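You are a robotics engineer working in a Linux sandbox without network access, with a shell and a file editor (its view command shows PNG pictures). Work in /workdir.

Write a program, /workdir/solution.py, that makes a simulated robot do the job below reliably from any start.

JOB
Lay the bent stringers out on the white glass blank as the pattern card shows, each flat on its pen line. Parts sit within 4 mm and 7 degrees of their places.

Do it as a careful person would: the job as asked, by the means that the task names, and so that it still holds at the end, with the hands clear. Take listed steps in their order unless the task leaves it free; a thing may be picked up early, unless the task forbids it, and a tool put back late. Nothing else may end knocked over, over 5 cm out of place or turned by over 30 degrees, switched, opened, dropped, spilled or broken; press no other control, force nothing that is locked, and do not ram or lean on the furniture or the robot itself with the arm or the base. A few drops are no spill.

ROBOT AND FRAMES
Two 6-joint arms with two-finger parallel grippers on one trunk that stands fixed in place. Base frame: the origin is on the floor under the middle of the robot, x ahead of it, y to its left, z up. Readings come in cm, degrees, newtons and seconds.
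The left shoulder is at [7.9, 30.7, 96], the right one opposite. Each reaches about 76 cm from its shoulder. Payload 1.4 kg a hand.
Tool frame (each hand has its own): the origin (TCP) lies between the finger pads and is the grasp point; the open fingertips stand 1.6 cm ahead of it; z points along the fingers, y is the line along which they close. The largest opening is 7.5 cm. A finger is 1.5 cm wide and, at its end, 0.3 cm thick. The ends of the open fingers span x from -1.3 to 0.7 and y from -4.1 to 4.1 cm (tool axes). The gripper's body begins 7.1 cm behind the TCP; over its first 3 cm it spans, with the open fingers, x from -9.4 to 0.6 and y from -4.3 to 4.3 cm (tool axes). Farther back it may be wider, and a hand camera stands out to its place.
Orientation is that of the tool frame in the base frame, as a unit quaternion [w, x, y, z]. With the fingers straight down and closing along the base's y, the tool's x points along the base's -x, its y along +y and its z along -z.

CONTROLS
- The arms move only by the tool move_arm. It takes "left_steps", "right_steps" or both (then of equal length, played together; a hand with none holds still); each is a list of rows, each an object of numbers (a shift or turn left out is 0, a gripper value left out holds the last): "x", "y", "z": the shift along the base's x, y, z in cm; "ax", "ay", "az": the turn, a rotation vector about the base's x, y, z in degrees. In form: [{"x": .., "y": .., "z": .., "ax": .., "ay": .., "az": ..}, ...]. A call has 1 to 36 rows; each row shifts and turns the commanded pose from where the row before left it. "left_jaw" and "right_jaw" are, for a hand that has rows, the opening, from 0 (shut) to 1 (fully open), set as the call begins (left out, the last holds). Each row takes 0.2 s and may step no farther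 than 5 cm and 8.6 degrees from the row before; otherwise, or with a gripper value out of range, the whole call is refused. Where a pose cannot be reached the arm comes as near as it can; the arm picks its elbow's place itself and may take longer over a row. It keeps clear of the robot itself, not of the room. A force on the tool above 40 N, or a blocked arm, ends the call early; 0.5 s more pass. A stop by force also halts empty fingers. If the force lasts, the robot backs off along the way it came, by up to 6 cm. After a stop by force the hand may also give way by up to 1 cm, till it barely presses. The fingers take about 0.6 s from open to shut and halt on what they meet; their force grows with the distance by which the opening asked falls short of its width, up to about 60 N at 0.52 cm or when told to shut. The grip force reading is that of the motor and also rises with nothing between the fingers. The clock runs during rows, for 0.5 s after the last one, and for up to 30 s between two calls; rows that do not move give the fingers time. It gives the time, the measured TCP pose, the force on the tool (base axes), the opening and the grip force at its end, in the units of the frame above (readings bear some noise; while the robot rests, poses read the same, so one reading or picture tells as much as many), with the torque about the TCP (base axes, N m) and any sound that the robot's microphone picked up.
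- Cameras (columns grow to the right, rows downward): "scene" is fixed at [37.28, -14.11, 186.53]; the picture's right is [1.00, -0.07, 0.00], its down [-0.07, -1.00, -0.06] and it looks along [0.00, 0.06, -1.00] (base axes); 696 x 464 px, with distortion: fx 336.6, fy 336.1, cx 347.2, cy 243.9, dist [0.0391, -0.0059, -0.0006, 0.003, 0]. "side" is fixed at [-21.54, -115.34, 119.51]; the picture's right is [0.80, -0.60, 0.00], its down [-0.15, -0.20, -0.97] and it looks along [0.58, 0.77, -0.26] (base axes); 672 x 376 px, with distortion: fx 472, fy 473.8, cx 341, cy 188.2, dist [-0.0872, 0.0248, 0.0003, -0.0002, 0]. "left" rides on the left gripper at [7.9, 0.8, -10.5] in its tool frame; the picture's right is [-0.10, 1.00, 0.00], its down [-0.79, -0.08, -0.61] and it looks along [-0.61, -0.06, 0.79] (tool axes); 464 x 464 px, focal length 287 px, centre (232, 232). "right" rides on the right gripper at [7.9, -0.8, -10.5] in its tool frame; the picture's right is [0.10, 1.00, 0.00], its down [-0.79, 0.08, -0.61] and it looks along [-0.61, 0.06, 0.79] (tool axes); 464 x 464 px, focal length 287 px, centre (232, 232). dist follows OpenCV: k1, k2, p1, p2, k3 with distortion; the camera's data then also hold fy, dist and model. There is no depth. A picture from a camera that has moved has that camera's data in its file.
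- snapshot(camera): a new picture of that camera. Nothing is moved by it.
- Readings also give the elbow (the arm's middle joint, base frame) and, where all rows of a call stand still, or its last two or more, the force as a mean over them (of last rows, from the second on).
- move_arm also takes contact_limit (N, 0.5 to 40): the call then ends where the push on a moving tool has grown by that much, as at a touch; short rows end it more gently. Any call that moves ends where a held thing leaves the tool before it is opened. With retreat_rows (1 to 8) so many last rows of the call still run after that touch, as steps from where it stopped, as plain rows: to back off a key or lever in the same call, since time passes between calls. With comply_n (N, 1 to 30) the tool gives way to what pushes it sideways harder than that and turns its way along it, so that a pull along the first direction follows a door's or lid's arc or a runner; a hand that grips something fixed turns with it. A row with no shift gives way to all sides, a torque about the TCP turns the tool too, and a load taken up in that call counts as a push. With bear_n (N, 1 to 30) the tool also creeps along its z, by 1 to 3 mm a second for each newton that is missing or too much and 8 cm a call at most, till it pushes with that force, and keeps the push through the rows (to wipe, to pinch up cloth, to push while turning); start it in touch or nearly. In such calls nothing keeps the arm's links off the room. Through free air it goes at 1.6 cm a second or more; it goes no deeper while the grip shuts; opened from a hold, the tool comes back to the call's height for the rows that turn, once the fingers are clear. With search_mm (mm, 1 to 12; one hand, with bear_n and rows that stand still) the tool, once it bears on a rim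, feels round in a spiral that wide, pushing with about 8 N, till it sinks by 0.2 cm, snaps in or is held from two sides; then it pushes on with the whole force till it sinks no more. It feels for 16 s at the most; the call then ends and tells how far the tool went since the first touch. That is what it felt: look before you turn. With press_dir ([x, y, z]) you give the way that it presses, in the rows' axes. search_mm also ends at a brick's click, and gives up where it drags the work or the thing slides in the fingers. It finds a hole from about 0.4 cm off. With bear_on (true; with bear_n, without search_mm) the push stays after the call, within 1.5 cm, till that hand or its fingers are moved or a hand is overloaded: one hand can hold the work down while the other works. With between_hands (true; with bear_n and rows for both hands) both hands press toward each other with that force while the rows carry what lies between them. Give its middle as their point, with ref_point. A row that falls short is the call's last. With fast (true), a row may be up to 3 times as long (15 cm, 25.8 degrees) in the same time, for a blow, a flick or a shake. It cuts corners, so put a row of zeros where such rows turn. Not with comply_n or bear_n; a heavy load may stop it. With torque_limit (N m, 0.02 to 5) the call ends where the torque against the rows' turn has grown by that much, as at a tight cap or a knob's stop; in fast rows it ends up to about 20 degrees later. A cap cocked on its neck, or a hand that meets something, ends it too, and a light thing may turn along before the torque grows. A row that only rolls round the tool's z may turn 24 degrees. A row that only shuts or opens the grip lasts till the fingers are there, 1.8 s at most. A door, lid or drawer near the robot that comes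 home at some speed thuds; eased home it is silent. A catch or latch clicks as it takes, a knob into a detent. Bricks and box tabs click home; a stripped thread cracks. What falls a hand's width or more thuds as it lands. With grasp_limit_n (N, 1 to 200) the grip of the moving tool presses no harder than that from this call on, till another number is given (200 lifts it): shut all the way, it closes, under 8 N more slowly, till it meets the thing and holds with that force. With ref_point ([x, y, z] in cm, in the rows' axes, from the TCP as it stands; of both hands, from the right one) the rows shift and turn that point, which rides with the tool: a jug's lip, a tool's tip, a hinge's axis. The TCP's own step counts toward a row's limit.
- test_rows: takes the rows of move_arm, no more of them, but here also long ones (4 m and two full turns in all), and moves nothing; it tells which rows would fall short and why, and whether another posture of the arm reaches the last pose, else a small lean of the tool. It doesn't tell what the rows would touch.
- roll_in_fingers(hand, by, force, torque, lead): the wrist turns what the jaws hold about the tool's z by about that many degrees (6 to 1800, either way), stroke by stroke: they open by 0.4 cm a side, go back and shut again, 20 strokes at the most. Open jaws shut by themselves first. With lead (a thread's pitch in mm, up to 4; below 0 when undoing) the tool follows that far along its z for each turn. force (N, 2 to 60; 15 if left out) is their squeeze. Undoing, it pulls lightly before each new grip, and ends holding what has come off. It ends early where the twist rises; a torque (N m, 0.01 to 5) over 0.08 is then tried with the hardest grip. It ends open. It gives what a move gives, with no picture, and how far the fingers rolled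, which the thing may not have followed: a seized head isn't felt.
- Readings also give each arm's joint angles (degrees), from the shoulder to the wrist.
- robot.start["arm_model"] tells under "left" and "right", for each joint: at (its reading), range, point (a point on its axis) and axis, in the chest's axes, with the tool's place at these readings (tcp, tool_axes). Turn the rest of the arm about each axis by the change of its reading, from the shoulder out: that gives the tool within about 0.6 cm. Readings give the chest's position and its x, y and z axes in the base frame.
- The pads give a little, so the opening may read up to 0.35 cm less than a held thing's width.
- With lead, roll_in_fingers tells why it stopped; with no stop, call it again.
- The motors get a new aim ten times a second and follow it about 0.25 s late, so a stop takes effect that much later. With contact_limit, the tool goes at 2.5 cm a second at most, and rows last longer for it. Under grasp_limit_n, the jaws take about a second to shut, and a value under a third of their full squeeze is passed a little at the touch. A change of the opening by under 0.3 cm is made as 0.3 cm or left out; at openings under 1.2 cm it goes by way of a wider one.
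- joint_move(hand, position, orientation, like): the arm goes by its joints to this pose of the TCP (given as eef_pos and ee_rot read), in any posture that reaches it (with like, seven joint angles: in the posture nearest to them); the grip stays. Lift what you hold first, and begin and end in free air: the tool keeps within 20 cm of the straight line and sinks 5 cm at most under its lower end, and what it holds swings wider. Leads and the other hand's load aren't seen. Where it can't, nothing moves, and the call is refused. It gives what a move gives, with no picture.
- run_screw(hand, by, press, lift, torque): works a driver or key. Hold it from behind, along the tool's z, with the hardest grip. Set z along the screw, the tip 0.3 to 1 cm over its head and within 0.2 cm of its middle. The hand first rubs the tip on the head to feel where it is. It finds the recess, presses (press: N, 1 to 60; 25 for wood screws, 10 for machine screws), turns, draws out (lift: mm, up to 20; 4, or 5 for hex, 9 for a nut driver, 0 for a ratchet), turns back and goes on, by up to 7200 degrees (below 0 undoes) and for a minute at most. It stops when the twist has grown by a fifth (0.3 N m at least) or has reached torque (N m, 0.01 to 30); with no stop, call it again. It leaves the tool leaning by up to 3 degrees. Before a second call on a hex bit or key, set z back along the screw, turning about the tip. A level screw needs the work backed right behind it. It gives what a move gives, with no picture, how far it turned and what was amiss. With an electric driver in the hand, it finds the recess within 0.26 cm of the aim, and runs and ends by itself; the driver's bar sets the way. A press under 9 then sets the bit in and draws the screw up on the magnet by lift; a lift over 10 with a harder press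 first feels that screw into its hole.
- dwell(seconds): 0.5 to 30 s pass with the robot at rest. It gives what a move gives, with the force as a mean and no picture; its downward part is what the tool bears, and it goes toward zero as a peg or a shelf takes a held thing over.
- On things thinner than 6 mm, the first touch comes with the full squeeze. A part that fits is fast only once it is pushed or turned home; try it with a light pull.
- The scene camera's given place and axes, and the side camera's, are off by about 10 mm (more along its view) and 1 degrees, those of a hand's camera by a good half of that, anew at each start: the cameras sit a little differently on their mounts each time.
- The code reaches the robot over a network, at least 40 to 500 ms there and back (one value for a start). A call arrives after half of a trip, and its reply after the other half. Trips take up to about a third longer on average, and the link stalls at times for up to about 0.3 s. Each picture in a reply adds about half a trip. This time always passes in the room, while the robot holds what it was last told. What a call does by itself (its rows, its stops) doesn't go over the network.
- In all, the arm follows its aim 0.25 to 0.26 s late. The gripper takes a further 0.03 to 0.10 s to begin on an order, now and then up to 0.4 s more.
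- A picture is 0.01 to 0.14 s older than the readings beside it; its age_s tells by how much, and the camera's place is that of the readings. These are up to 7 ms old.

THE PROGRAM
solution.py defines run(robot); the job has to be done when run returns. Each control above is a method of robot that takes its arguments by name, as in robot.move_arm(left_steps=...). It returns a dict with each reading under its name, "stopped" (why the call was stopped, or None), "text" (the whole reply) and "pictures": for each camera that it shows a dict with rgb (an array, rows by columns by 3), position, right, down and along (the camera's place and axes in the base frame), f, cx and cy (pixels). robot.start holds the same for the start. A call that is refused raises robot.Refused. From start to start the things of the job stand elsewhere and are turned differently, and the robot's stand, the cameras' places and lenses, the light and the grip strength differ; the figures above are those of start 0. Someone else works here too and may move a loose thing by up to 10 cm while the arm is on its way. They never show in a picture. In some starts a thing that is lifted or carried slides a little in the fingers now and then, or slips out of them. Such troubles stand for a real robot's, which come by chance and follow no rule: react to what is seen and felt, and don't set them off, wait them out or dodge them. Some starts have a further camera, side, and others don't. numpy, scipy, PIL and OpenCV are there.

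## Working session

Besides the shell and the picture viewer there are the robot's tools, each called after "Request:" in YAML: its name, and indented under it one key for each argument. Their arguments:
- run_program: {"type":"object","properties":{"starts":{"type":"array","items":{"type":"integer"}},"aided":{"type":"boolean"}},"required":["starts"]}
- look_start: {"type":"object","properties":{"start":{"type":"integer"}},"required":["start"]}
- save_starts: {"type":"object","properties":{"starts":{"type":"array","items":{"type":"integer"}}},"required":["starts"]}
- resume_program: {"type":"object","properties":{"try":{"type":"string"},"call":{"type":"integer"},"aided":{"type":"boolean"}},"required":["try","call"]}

Start 0 reads:
clock: 0.0
left_eef_pos: [29.26, 40.74, 100.58]
left_ee_rot: [-0.005, -0.004, 1.0, 0.002]
left_contact_force: [0.2, -0.2, 0.8]
left_torque: [-0.02, 0.0, -0.02]
left_width: 7.49
left_grip_force: 0.0
left_joint angles: [-21.1, 6.0, 0.0, 92.5, 81.9, 90.4, -20.6]
left_elbow: [10.4, 31.69, 122.29]
right_eef_pos: [21.68, -50.87, 100.19]
right_ee_rot: [-0.001, 0.005, 1.0, -0.003]
right_contact_force: [0.2, 0.1, 0.0]
right_torque: [-0.01, 0.04, 0.01]
right_width: 7.49
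right_grip_force: 0.1
right_joint angles: [-45.9, 3.8, 0.0, 95.7, 80.3, 90.3, -45.4]
right_elbow: [8.58, -32.7, 122.3]
chest position: [0.0, -0.02, 95.99]
chest axes: [[1.0, 0.0, 0.0], [0.0, 1.0, 0.0], [0.0, 0.0, 1.0]]
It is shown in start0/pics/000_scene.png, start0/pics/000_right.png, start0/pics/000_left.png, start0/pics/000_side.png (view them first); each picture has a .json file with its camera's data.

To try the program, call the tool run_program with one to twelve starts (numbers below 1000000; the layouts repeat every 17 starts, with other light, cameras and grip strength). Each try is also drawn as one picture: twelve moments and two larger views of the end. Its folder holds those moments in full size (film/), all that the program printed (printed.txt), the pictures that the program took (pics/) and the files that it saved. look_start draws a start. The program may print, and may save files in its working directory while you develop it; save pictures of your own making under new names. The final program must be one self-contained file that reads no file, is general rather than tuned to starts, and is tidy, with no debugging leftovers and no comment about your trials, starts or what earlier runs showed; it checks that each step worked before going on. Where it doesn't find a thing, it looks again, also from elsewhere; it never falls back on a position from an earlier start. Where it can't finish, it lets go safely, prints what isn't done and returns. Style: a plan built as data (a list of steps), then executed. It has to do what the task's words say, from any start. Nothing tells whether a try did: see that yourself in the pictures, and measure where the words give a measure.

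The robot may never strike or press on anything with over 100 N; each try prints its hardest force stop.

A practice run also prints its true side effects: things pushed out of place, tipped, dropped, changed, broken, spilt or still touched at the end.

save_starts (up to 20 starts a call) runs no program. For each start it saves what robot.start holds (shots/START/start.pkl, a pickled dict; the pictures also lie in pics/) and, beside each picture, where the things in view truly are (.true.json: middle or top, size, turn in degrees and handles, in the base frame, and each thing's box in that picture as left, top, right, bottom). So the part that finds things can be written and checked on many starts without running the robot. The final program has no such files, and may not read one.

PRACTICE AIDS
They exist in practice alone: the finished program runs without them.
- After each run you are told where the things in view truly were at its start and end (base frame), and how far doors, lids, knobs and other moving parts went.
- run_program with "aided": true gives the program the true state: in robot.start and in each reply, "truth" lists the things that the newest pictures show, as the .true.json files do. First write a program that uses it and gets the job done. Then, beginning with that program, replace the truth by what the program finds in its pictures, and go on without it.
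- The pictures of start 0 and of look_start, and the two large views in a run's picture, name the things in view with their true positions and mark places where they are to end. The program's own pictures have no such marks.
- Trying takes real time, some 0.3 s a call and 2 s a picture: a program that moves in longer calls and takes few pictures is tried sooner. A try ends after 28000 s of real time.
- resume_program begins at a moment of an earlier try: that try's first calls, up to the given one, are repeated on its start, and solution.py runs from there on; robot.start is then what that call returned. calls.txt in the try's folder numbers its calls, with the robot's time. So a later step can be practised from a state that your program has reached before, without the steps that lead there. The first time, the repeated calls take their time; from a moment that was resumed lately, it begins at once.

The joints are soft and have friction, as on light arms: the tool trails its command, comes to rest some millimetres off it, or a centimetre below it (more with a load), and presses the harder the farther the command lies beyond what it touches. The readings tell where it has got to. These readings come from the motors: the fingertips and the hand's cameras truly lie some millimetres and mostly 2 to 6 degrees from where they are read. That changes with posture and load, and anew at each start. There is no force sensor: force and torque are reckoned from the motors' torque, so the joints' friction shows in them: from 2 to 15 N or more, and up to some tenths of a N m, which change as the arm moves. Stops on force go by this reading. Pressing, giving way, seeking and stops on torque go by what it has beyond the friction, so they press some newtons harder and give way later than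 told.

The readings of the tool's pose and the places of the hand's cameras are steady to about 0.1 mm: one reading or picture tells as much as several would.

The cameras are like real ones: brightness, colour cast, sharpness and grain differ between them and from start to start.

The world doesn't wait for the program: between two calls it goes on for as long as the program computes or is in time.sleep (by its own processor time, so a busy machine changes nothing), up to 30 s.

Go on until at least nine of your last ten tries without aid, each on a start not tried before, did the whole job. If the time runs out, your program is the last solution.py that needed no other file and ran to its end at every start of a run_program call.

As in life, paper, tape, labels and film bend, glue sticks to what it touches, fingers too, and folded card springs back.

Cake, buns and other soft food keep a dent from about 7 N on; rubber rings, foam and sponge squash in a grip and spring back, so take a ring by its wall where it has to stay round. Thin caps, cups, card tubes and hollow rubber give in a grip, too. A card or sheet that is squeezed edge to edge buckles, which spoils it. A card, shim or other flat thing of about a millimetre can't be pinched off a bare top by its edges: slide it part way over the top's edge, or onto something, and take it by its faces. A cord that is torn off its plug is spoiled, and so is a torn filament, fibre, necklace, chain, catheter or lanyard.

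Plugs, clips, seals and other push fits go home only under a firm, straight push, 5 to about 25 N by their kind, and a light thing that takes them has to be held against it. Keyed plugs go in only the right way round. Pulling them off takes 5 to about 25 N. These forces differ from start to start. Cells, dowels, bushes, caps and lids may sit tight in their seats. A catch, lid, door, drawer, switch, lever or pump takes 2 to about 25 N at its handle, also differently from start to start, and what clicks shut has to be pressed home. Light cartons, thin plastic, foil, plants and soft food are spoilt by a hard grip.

```bash
cd /workdir; ls -laR . | head -50; for f in start0/pics/*.json; do echo $f; cat $f; echo; done; nproc; free -g; python3 -V
```

```text
.:
total 16
drwxr-xr-x  4 agent agent 4096 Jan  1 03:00 .
drwxr-xr-x 22 root  root  4096 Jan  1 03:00 ..
drwxr-xr-x  2 agent agent 4096 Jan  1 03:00 pics
drwxr-xr-x  3 agent agent 4096 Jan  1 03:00 start0

./pics:
total 8
drwxr-xr-x 2 agent agent 4096 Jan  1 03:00 .
drwxr-xr-x 4 agent agent 4096 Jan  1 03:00 ..

./start0:
total 12
drwxr-xr-x 3 agent agent 4096 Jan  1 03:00 .
drwxr-xr-x 4 agent agent 4096 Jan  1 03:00 ..
drwxr-xr-x 2 agent agent 4096 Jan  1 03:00 pics

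./start0/pics:
total 1460
drwxr-xr-x 2 agent agent   4096 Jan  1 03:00 .
drwxr-xr-x 3 agent agent   4096 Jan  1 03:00 ..
-rw-r--r-- 1 agent agent    194 Jan  1  1970 000_left.json
-rw-r--r-- 1 agent agent 327100 Jan  1  1970 000_left.png
-rw-r--r-- 1 agent agent    196 Jan  1  1970 000_right.json
-rw-r--r-- 1 agent agent 280134 Jan  1  1970 000_right.png
-rw-r--r-- 1 agent agent    272 Jan  1  1970 000_scene.json
-rw-r--r-- 1 agent agent 503217 Jan  1  1970 000_scene.png
-rw-r--r-- 1 agent agent    277 Jan  1  1970 000_side.json
-rw-r--r-- 1 agent agent 353181 Jan  1  1970 000_side.png
start0/pics/000_left.json
{"position": [21.52, 41.4, 111.07], "right": [0.0877, 0.9962, 0.0031], "down": [0.7922, -0.0716, 0.606], "along": [0.604, -0.0506, -0.7954], "f": 287.0, "cx": 232.0, "cy": 232.0, "age_s": 0.042}
start0/pics/000_right.json
{"position": [13.76, -51.48, 110.64], "right": [-0.088, 0.9961, -0.0064], "down": [0.788, 0.0736, 0.6112], "along": [0.6094, 0.0488, -0.7914], "f": 287.0, "cx": 232.0, "cy": 232.0, "age_s": 0.027}
start0/pics/000_scene.json
{"position": [37.28, -14.11, 186.53], "right": [0.9975, -0.0701, 0.0], "down": [-0.07, -0.9959, -0.0575], "along": [0.004, 0.0574, -0.9983], "f": 336.6, "cx": 347.2, "cy": 243.9, "fy": 336.1, "dist": [0.0391, -0.0059, -0.0006, 0.003, 0], "model": "radial", "age_s": 0.066}
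start0/pics/000_side.json
{"position": [-21.54, -115.34, 119.51], "right": [0.8004, -0.5995, 0.0], "down": [-0.1536, -0.205, -0.9666], "along": [0.5795, 0.7737, -0.2562], "f": 472.0, "cx": 341.0, "cy": 188.2, "fy": 473.8, "dist": [-0.0872, 0.0248, 0.0003, -0.0002, 0], "model": "radial", "age_s": 0.048}
2
               total        used        free      shared  buff/cache   available
Mem:               3           0           3           0           0           3
Swap:              0           0           0
Python 3.13.15
```

View /workdir/start0/pics/000_scene.png

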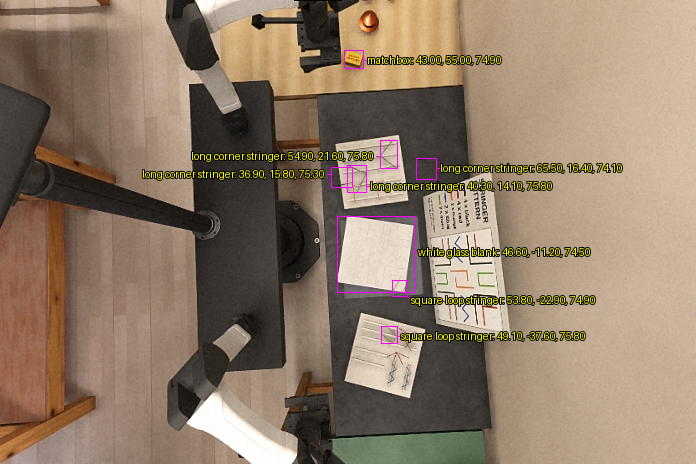

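View /workdir/start0/pics/000_right.png

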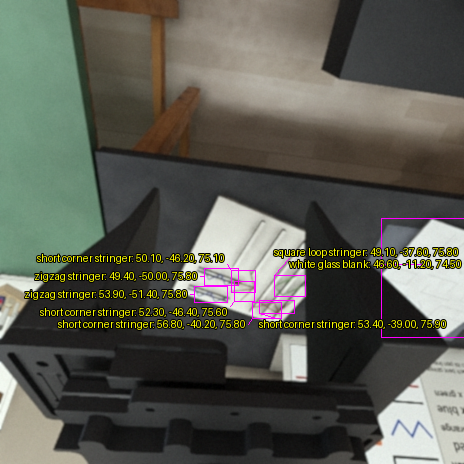

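View /workdir/start0/pics/000_left.png

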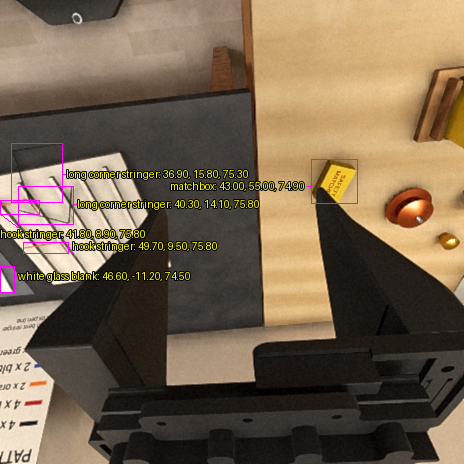

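View /workdir/start0/pics/000_side.png

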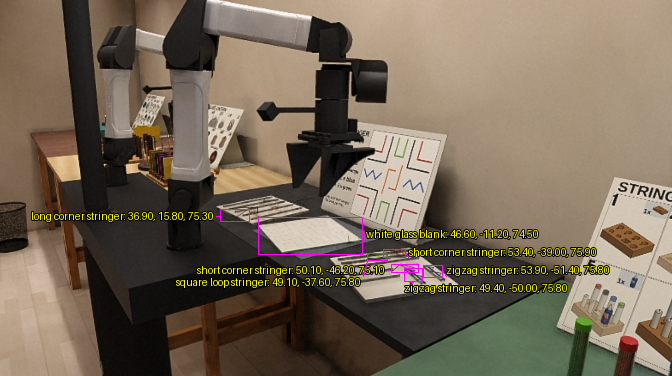

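Request:
save_starts:
  starts: [0,1,2,3,4,5,6,7,8,9,10,11,12,13,14,15,16]

```text
shots/0: start.pkl, pics/000_scene.true.json, pics/000_right.true.json, pics/000_left.true.json, pics/000_side.true.json
shots/1: start.pkl, pics/000_scene.true.json, pics/000_right.true.json, pics/000_left.true.json, pics/000_side.true.json
shots/2: start.pkl, pics/000_scene.true.json, pics/000_right.true.json, pics/000_left.true.json, pics/000_side.true.json
shots/3: start.pkl, pics/000_scene.true.json, pics/000_right.true.json, pics/000_left.true.json, pics/000_side.true.json
shots/4: start.pkl, pics/000_scene.true.json, pics/000_right.true.json, pics/000_left.true.json, pics/000_side.true.json
shots/5: start.pkl, pics/000_scene.true.json, pics/000_right.true.json, pics/000_left.true.json, pics/000_side.true.json
shots/6: start.pkl, pics/000_scene.true.json, pics/000_right.true.json, pics/000_left.true.json, pics/000_side.true.json
shots/7: start.pkl, pics/000_scene.true.json, pics/000_right.true.json, pics/000_left.true.json, pics/000_side.true.json
shots/8: start.pkl, pics/000_scene.true.json, pics/000_right.true.json, pics/000_left.true.json, pics/000_side.true.json
shots/9: start.pkl, pics/000_scene.true.json, pics/000_right.true.json, pics/000_left.true.json, pics/000_side.true.json
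shots/10: start.pkl, pics/000_scene.true.json, pics/000_right.true.json, pics/000_left.true.json, pics/000_side.true.json
shots/11: start.pkl, pics/000_scene.true.json, pics/000_right.true.json, pics/000_left.true.json, pics/000_side.true.json
shots/12: start.pkl, pics/000_scene.true.json, pics/000_right.true.json, pics/000_left.true.json, pics/000_side.true.json
shots/13: start.pkl, pics/000_scene.true.json, pics/000_right.true.json, pics/000_left.true.json, pics/000_side.true.json
shots/14: start.pkl, pics/000_scene.true.json, pics/000_right.true.json, pics/000_left.true.json, pics/000_side.true.json
shots/15: start.pkl, pics/000_scene.true.json, pics/000_right.true.json, pics/000_left.true.json, pics/000_side.true.json
shots/16: start.pkl, pics/000_scene.true.json, pics/000_right.true.json, pics/000_left.true.json, pics/000_side.true.json
```

Request:
look_start:
  start: 1

```text
clock: 0.0
left_eef_pos: [30.1, 14.78, 97.7]
left_ee_rot: [0.004, 0.004, 1.0, -0.001]
left_contact_force: [-0.3, -0.8, 0.3]
left_torque: [-0.02, 0.01, -0.01]
left_width: 7.5
left_grip_force: 0.0
left_joint angles: [28.2, 10.8, 0.0, 93.4, 75.4, 90.1, 27.7]
left_elbow: [12.09, 26.7, 121.89]
right_eef_pos: [27.14, -44.73, 97.9]
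right_ee_rot: [-0.002, 0.004, 1.0, 0.0]
right_contact_force: [0.3, -0.6, -0.3]
right_torque: [0.01, 0.0, -0.01]
right_width: 7.5
right_grip_force: 0.0
right_joint angles: [-30.0, 5.1, 0.0, 99.5, 75.6, 90.1, -29.5]
right_elbow: [9.81, -32.2, 122.29]
chest position: [-0.0, -0.01, 96.0]
chest axes: [[1.0, 0.0004, 0.0], [-0.0004, 1.0, 0.0], [0.0, 0.0, 1.0]]
pictures: runs/002_start1/pics/000_scene.png, runs/002_start1/pics/000_right.png, runs/002_start1/pics/000_left.png, runs/002_start1/pics/000_side.png
```

```bash
cd /workdir; ls shots/0 shots/0/pics; for f in shots/0/pics/*.true.json; do echo $f; cat $f; echo; done; python3 -c "
import pickle
d=pickle.load(open('shots/0/start.pkl','rb'))
for k,v in d.items():
    if k=='pictures':
        for c,p in v.items(): print(c,{a:(b if a!='rgb' else b.shape) for a,b in p.items()})
    else: print(k,v)
"
```

```text
shots/0:
pics
start.pkl

shots/0/pics:
000_left.json
000_left.png
000_left.true.json
000_right.json
000_right.png
000_right.true.json
000_scene.json
000_scene.png
000_scene.true.json
000_side.json
000_side.png
000_side.true.json
shots/0/pics/000_left.true.json
{"time_s": 0.0, "things": [{"name": "white glass blank", "centre": [46.6, -11.2, 74.5], "size": [22.4, 22.4, 0.6], "yaw": 168.0, "tilt": 0, "foot_top_z": [74.2, 74.8], "box": [0, 266, 14, 292]}, {"name": "long corner stringer", "centre": [40.3, 14.1, 75.8], "size": [7.0, 7.0, 0.2], "yaw": 152.0, "tilt": 0, "foot_top_z": [75.7, 75.9], "box": [18, 186, 73, 224]}, {"name": "long corner stringer", "centre": [36.9, 15.8, 75.3], "size": [7.0, 7.0, 0.2], "yaw": 2.0, "tilt": 21, "foot_top_z": [74.0, 76.7], "box": [11, 143, 62, 202]}, {"name": "long corner stringer", "centre": [65.5, 16.4, 74.1], "size": [7.0, 7.0, 0.2], "yaw": -91.0, "tilt": 0, "foot_top_z": [74.0, 74.2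]}, {"name": "long corner stringer", "centre": [54.9, 21.6, 75.8], "size": [7.0, 7.0, 0.2], "yaw": -40.0, "tilt": 0, "foot_top_z": [75.7, 75.9]}, {"name": "hook stringer", "centre": [41.8, 8.9, 75.8], "size": [6.4, 2.6, 0.2], "yaw": -85.0, "tilt": 0, "foot_top_z": [75.7, 75.9], "box": [0, 200, 39, 214]}, {"name": "hook stringer", "centre": [49.7, 9.5, 75.8], "size": [6.4, 2.6, 0.2], "yaw": -85.0, "tilt": 0, "foot_top_z": [75.7, 75.9], "box": [23, 242, 68, 253]}, {"name": "short corner stringer", "centre": [53.4, -39.0, 75.9], "size": [4.6, 4.6, 0.2], "yaw": 149.0, "tilt": 3, "foot_top_z": [75.7, 76.1]}, {"name": "short corner stringer", "centre": [50.1, -46.2, 75.1], "size": [4.6, 4.6, 0.2], "yaw": -160.0, "tilt": 4, "foot_top_z": [74.8, 75.4]}, {"name": "short corner stringer", "centre": [52.3, -46.4, 75.6], "size": [4.6, 4.6, 0.2], "yaw": -117.0, "tilt": 14, "foot_top_z": [75.0, 76.3]}, {"name": "short corner stringer", "centre": [56.8, -40.2, 75.8], "size": [4.6, 4.6, 0.2], "yaw": -62.0, "tilt": 0, "foot_top_z": [75.7, 75.9]}, {"name": "square loop stringer", "centre": [53.8, -22.9, 74.9], "size": [4.8, 3.0, 0.2], "yaw": 54.0, "tilt": 0, "foot_top_z": [74.8, 75.0]}, {"name": "square loop stringer", "centre": [49.1, -37.6, 75.8], "size": [4.8, 3.0, 0.2], "yaw": 134.0, "tilt": 0, "foot_top_z": [75.7, 75.9]}, {"name": "zigzag stringer", "centre": [49.4, -50.0, 75.8], "size": [6.7, 2.3, 0.3], "yaw": -107.0, "tilt": 0, "foot_top_z": [75.7, 75.9]}, {"name": "zigzag stringer", "centre": [53.9, -51.4, 75.8], "size": [6.7, 2.3, 0.3], "yaw": -107.0, "tilt": 0, "foot_top_z": [75.7, 75.9]}, {"name": "matchbox", "centre": [43.0, 55.0, 74.9], "size": [5.6, 3.8, 1.8], "yaw": -20.0, "tilt": 0, "foot_top_z": [74.0, 75.8], "box": [311, 159, 357, 203]}]}
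shots/0/pics/000_right.true.json
{"time_s": 0.0, "things": [{"name": "white glass blank", "centre": [46.6, -11.2, 74.5], "size": [22.4, 22.4, 0.6], "yaw": 168.0, "tilt": 0, "foot_top_z": [74.2, 74.8], "box": [381, 218, 464, 337]}, {"name": "long corner stringer", "centre": [40.3, 14.1, 75.8], "size": [7.0, 7.0, 0.2], "yaw": 152.0, "tilt": 0, "foot_top_z": [75.7, 75.9]}, {"name": "long corner stringer", "centre": [36.9, 15.8, 75.3], "size": [7.0, 7.0, 0.2], "yaw": 2.0, "tilt": 21, "foot_top_z": [74.0, 76.7]}, {"name": "long corner stringer", "centre": [65.5, 16.4, 74.1], "size": [7.0, 7.0, 0.2], "yaw": -91.0, "tilt": 0, "foot_top_z": [74.0, 74.2]}, {"name": "long corner stringer", "centre": [54.9, 21.6, 75.8], "size": [7.0, 7.0, 0.2], "yaw": -40.0, "tilt": 0, "foot_top_z": [75.7, 75.9]}, {"name": "hook stringer", "centre": [41.8, 8.9, 75.8], "size": [6.4, 2.6, 0.2], "yaw": -85.0, "tilt": 0, "foot_top_z": [75.7, 75.9]}, {"name": "hook stringer", "centre": [49.7, 9.5, 75.8], "size": [6.4, 2.6, 0.2], "yaw": -85.0, "tilt": 0, "foot_top_z": [75.7, 75.9]}, {"name": "short corner stringer", "centre": [53.4, -39.0, 75.9], "size": [4.6, 4.6, 0.2], "yaw": 149.0, "tilt": 3, "foot_top_z": [75.7, 76.1], "box": [259, 300, 294, 313]}, {"name": "short corner stringer", "centre": [50.1, -46.2, 75.1], "size": [4.6, 4.6, 0.2], "yaw": -160.0, "tilt": 4, "foot_top_z": [74.8, 75.4], "box": [231, 270, 255, 292]}, {"name": "short corner stringer", "centre": [52.3, -46.4, 75.6], "size": [4.6, 4.6, 0.2], "yaw": -117.0, "tilt": 14, "foot_top_z": [75.0, 76.3], "box": [234, 281, 254, 301]}, {"name": "short corner stringer", "centre": [56.8, -40.2, 75.8], "size": [4.6, 4.6, 0.2], "yaw": -62.0, "tilt": 0, "foot_top_z": [75.7, 75.9], "box": [252, 302, 281, 318]}, {"name": "square loop stringer", "centre":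 [53.8, -22.9, 74.9], "size": [4.8, 3.0, 0.2], "yaw": 54.0, "tilt": 0, "foot_top_z": [74.8, 75.0]}, {"name": "square loop stringer", "centre": [49.1, -37.6, 75.8], "size": [4.8, 3.0, 0.2], "yaw": 134.0, "tilt": 0, "foot_top_z": [75.7, 75.9], "box": [274, 275, 305, 296]}, {"name": "zigzag stringer", "centre": [49.4, -50.0, 75.8], "size": [6.7, 2.3, 0.3], "yaw": -107.0, "tilt": 0, "foot_top_z": [75.7, 75.9], "box": [204, 268, 238, 285]}, {"name": "zigzag stringer", "centre": [53.9, -51.4, 75.8], "size": [6.7, 2.3, 0.3], "yaw": -107.0, "tilt": 0, "foot_top_z": [75.7, 75.9], "box": [194, 286, 227, 302]}, {"name": "matchbox", "centre": [43.0, 55.0, 74.9], "size": [5.6, 3.8, 1.8], "yaw": -20.0, "tilt": 0, "foot_top_z": [74.0, 75.8]}]}
shots/0/pics/000_scene.true.json
{"time_s": 0.0, "things": [{"name": "white glass blank", "centre": [46.6, -11.2, 74.5], "size": [22.4, 22.4, 0.6], "yaw": 168.0, "tilt": 0, "foot_top_z": [74.2, 74.8], "box": [337, 216, 414, 292]}, {"name": "long corner stringer", "centre": [40.3, 14.1, 75.8], "size": [7.0, 7.0, 0.2], "yaw": 152.0, "tilt": 0, "foot_top_z": [75.7, 75.9], "box": [347, 165, 366, 192]}, {"name": "long corner stringer", "centre": [36.9, 15.8, 75.3], "size": [7.0, 7.0, 0.2], "yaw": 2.0, "tilt": 21, "foot_top_z": [74.0, 76.7], "box": [331, 167, 352, 187]}, {"name": "long corner stringer", "centre": [65.5, 16.4, 74.1], "size": [7.0, 7.0, 0.2], "yaw": -91.0, "tilt": 0, "foot_top_z": [74.0, 74.2], "box": [416, 158, 436, 179]}, {"name": "long corner stringer", "centre": [54.9, 21.6, 75.8], "size": [7.0, 7.0, 0.2], "yaw": -40.0, "tilt": 0, "foot_top_z": [75.7, 75.9], "box": [380, 140, 397, 168]}, {"name": "hook stringer", "centre": [41.8, 8.9, 75.8], "size": [6.4, 2.6, 0.2], "yaw": -85.0, "tilt": 0, "foot_top_z": [75.7, 75.9]}, {"name": "hook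 stringer", "centre": [49.7, 9.5, 75.8], "size": [6.4, 2.6, 0.2], "yaw": -85.0, "tilt": 0, "foot_top_z": [75.7, 75.9]}, {"name": "short corner stringer", "centre": [53.4, -39.0, 75.9], "size": [4.6, 4.6, 0.2], "yaw": 149.0, "tilt": 3, "foot_top_z": [75.7, 76.1]}, {"name": "short corner stringer", "centre": [50.1, -46.2, 75.1], "size": [4.6, 4.6, 0.2], "yaw": -160.0, "tilt": 4, "foot_top_z": [74.8, 75.4]}, {"name": "short corner stringer", "centre": [52.3, -46.4, 75.6], "size": [4.6, 4.6, 0.2], "yaw": -117.0, "tilt": 14, "foot_top_z": [75.0, 76.3]}, {"name": "short corner stringer", "centre": [56.8, -40.2, 75.8], "size": [4.6, 4.6, 0.2], "yaw": -62.0, "tilt": 0, "foot_top_z": [75.7, 75.9]}, {"name": "square loop stringer", "centre": [53.8, -22.9, 74.9], "size": [4.8, 3.0, 0.2], "yaw": 54.0, "tilt": 0, "foot_top_z": [74.8, 75.0], "box": [392, 280, 407, 296]}, {"name": "square loop stringer", "centre": [49.1, -37.6, 75.8], "size": [4.8, 3.0, 0.2], "yaw": 134.0, "tilt": 0, "foot_top_z": [75.7, 75.9], "box": [381, 326, 397, 343]}, {"name": "zigzag stringer", "centre": [49.4, -50.0, 75.8], "size": [6.7, 2.3, 0.3], "yaw": -107.0, "tilt": 0, "foot_top_z": [75.7, 75.9]}, {"name": "zigzag stringer", "centre": [53.9, -51.4, 75.8], "size": [6.7, 2.3, 0.3], "yaw": -107.0, "tilt": 0, "foot_top_z": [75.7, 75.9]}, {"name": "matchbox", "centre": [43.0, 55.0, 74.9], "size": [5.6, 3.8, 1.8], "yaw": -20.0, "tilt": 0, "foot_top_z": [74.0, 75.8], "box": [344, 50, 363, 68]}]}
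shots/0/pics/000_side.true.json
{"time_s": 0.0, "things": [{"name": "white glass blank", "centre": [46.6, -11.2, 74.5], "size": [22.4, 22.4, 0.6], "yaw": 168.0, "tilt": 0, "foot_top_z": [74.2, 74.8], "box": [258, 217, 362, 254]}, {"name": "long corner stringer", "centre": [40.3, 14.1, 75.8], "size": [7.0, 7.0, 0.2], "yaw": 152.0, "tilt": 0, "foot_top_z": [75.7, 75.9]}, {"name": "long corner stringer", "centre": [36.9, 15.8, 75.3], "size": [7.0, 7.0, 0.2], "yaw": 2.0, "tilt": 21, "foot_top_z": [74.0, 76.7], "box": [220, 209, 249, 221]}, {"name": "long corner stringer", "centre": [65.5, 16.4, 74.1], "size": [7.0, 7.0, 0.2], "yaw": -91.0, "tilt": 0, "foot_top_z": [74.0, 74.2]}, {"name": "long corner stringer", "centre": [54.9, 21.6, 75.8], "size": [7.0, 7.0, 0.2], "yaw": -40.0, "tilt": 0, "foot_top_z": [75.7, 75.9]}, {"name": "hook stringer", "centre": [41.8, 8.9, 75.8], "size": [6.4, 2.6, 0.2], "yaw": -85.0, "tilt": 0, "foot_top_z": [75.7, 75.9]}, {"name": "hook stringer", "centre": [49.7, 9.5, 75.8], "size": [6.4, 2.6, 0.2], "yaw": -85.0, "tilt": 0, "foot_top_z": [75.7, 75.9]}, {"name": "short corner stringer", "centre": [53.4, -39.0, 75.9], "size": [4.6, 4.6, 0.2], "yaw": 149.0, "tilt": 3, "foot_top_z": [75.7, 76.1], "box": [383, 249, 405, 257]}, {"name": "short corner stringer", "centre": [50.1, -46.2, 75.1], "size": [4.6, 4.6, 0.2], "yaw": -160.0, "tilt": 4, "foot_top_z": [74.8, 75.4], "box": [391, 264, 418, 272]}, {"name": "short corner stringer", "centre": [52.3, -46.4, 75.6], "size": [4.6, 4.6, 0.2], "yaw": -117.0, "tilt": 14, "foot_top_z": [75.0, 76.3]}, {"name": "short corner stringer", "centre": [56.8, -40.2, 75.8], "size": [4.6, 4.6, 0.2], "yaw": -62.0, "tilt": 0, "foot_top_z": [75.7, 75.9]}, {"name": "square loop stringer", "centre": [53.8, -22.9, 74.9], "size":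 [4.8, 3.0, 0.2], "yaw": 54.0, "tilt": 0, "foot_top_z": [74.8, 75.0]}, {"name": "square loop stringer", "centre": [49.1, -37.6, 75.8], "size": [4.8, 3.0, 0.2], "yaw": 134.0, "tilt": 0, "foot_top_z": [75.7, 75.9], "box": [367, 253, 387, 260]}, {"name": "zigzag stringer", "centre": [49.4, -50.0, 75.8], "size": [6.7, 2.3, 0.3], "yaw": -107.0, "tilt": 0, "foot_top_z": [75.7, 75.9], "box": [404, 268, 422, 281]}, {"name": "zigzag stringer", "centre": [53.9, -51.4, 75.8], "size": [6.7, 2.3, 0.3], "yaw": -107.0, "tilt": 0, "foot_top_z": [75.7, 75.9], "box": [423, 265, 442, 277]}, {"name": "matchbox", "centre": [43.0, 55.0, 74.9], "size": [5.6, 3.8, 1.8], "yaw": -20.0, "tilt": 0, "foot_top_z": [74.0, 75.8]}]}
stopped None
text clock: 0.0
left_eef_pos: [29.26, 40.74, 100.58]
left_ee_rot: [-0.005, -0.004, 1.0, 0.002]
left_contact_force: [0.2, -0.2, 0.8]
left_torque: [-0.02, 0.0, -0.02]
left_width: 7.49
left_grip_force: 0.0
left_joint angles: [-21.1, 6.0, 0.0, 92.5, 81.9, 90.4, -20.6]
left_elbow: [10.4, 31.69, 122.29]
right_eef_pos: [21.68, -50.87, 100.19]
right_ee_rot: [-0.001, 0.005, 1.0, -0.003]
right_contact_force: [0.2, 0.1, 0.0]
right_torque: [-0.01, 0.04, 0.01]
right_width: 7.49
right_grip_force: 0.1
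right_joint angles: [-45.9, 3.8, 0.0, 95.7, 80.3, 90.3, -45.4]
right_elbow: [8.58, -32.7, 122.3]
chest position: [0.0, -0.02, 95.99]
chest axes: [[1.0, 0.0, 0.0], [0.0, 1.0, 0.0], [0.0, 0.0, 1.0]]
clock 0.0
left_eef_pos [29.26, 40.74, 100.58]
left_ee_rot [-0.005, -0.004, 1.0, 0.002]
left_contact_force [0.2, -0.2, 0.8]
left_torque [-0.02, 0.0, -0.02]
left_width 7.49
left_grip_force 0.0
left_joint angles [-21.1, 6.0, 0.0, 92.5, 81.9, 90.4, -20.6]
left_elbow [10.4, 31.69, 122.29]
right_eef_pos [21.68, -50.87, 100.19]
right_ee_rot [-0.001, 0.005, 1.0, -0.003]
right_contact_force [0.2, 0.1, 0.0]
right_torque [-0.01, 0.04, 0.01]
right_width 7.49
right_grip_force 0.1
right_joint angles [-45.9, 3.8, 0.0, 95.7, 80.3, 90.3, -45.4]
right_elbow [8.58, -32.7, 122.3]
chest position [0.0, -0.02, 95.99]
chest axes [[1.0, 0.0, 0.0], [0.0, 1.0, 0.0], [0.0, 0.0, 1.0]]
scene {'position': array([ 37.28, -14.11, 186.53]), 'right': array([ 0.9975, -0.0701,  0.    ]), 'down': array([-0.07  , -0.9959, -0.0575]), 'along': array([ 0.004 ,  0.0574, -0.9983]), 'f': 336.6, 'cx': 347.2, 'cy': 243.9, 'fy': 336.1, 'dist': array([ 0.0391, -0.0059, -0.0006,  0.003 ,  0.    ]), 'model': 'radial', 'age_s': 0.066, 'rgb': (464, 696, 3)}
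right {'position': array([ 13.76, -51.48, 110.64]), 'right': array([-0.088 ,  0.9961, -0.0064]), 'down': array([0.788 , 0.0736, 0.6112]), 'along': array([ 0.6094,  0.0488, -0.7914]), 'f': 287.0, 'cx': 232.0, 'cy': 232.0, 'age_s': 0.027, 'rgb': (464, 464, 3)}
left {'position': array([ 21.52,  41.4 , 111.07]), 'right': array([0.0877, 0.9962, 0.0031]), 'down': array([ 0.7922, -0.0716,  0.606 ]), 'along': array([ 0.604 , -0.0506, -0.7954]), 'f': 287.0, 'cx': 232.0, 'cy': 232.0, 'age_s': 0.042, 'rgb': (464, 464, 3)}
side {'position': array([ -21.54, -115.34,  119.51]), 'right': array([ 0.8004, -0.5995,  0.    ]), 'down': array([-0.1536, -0.205 , -0.9666]), 'along': array([ 0.5795,  0.7737, -0.2562]), 'f': 472.0, 'cx': 341.0, 'cy': 188.2, 'fy': 473.8, 'dist': array([-0.0872,  0.0248,  0.0003, -0.0002,  0.    ]), 'model': 'radial', 'age_s': 0.048, 'rgb': (376, 672, 3)}
arm_model {'left': {'at': [-21.09, 5.97, 0.0, 92.5, 81.92, 90.35, -20.56], 'range': [[-148.0, 173.0], [-88.0, 118.0], [0.0, 0.0], [2.0, 175.0], [-88.0, 88.0], [2.0, 178.0], [-118.0, 118.0]], 'point': [[6.0, 30.0, -4.09], [7.87, 30.72, 0.0], [7.87, 30.72, 0.0], [10.43, 31.71, 26.26], [33.86, 40.74, 28.58], [37.5, 42.15, 21.16], [33.79, 40.74, 17.65]], 'axis': [[0.0, 0.0, -1.0], [-0.3599, 0.933, 0.0], [0.0, 0.0, 0.0], [-0.3599, 0.933, 0.0], [-0.3599, 0.933, 0.0], [0.933, 0.3599, -0.0068], [0.0085, -0.0033, 1.0]], 'slides': [False, False, False, False, False, False, False], 'tcp': [29.27, 40.74, 4.59], 'tool_axes': [[-0.9999, -0.0092, 0.0085], [-0.0092, 1.0, 0.0034], [-0.0085, 0.0033, -1.0]]}, 'right': {'at': [-45.95, 3.77, 0.0, 95.71, 80.29, 90.35, -45.39], 'range': [[-148.0, 173.0], [-88.0, 118.0], [0.0, 0.0], [2.0, 175.0], [-88.0, 88.0], [2.0, 178.0], [-118.0, 118.0]], 'point': [[6.0, -30.0, -4.09], [7.39, -31.44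, 0.0], [7.39, -31.44, 0.0], [8.6, -32.68, 26.34], [26.09, -50.76, 28.22], [28.85, -53.62, 20.84], [26.1, -50.81, 17.29]], 'axis': [[0.0, 0.0, 1.0], [0.7187, 0.6953, 0.0], [0.0, 0.0, 0.0], [0.7187, 0.6953, 0.0], [0.7187, 0.6953, 0.0], [-0.6953, 0.7187, -0.0039], [-0.0016, -0.007, -1.0]], 'slides': [False, False, False, False, False, False, False], 'tcp': [21.68, -50.86, 4.2], 'tool_axes': [[-1.0, 0.0098, 0.0015], [0.0098, 0.9999, -0.007], [-0.0016, -0.007, -1.0]]}}
```

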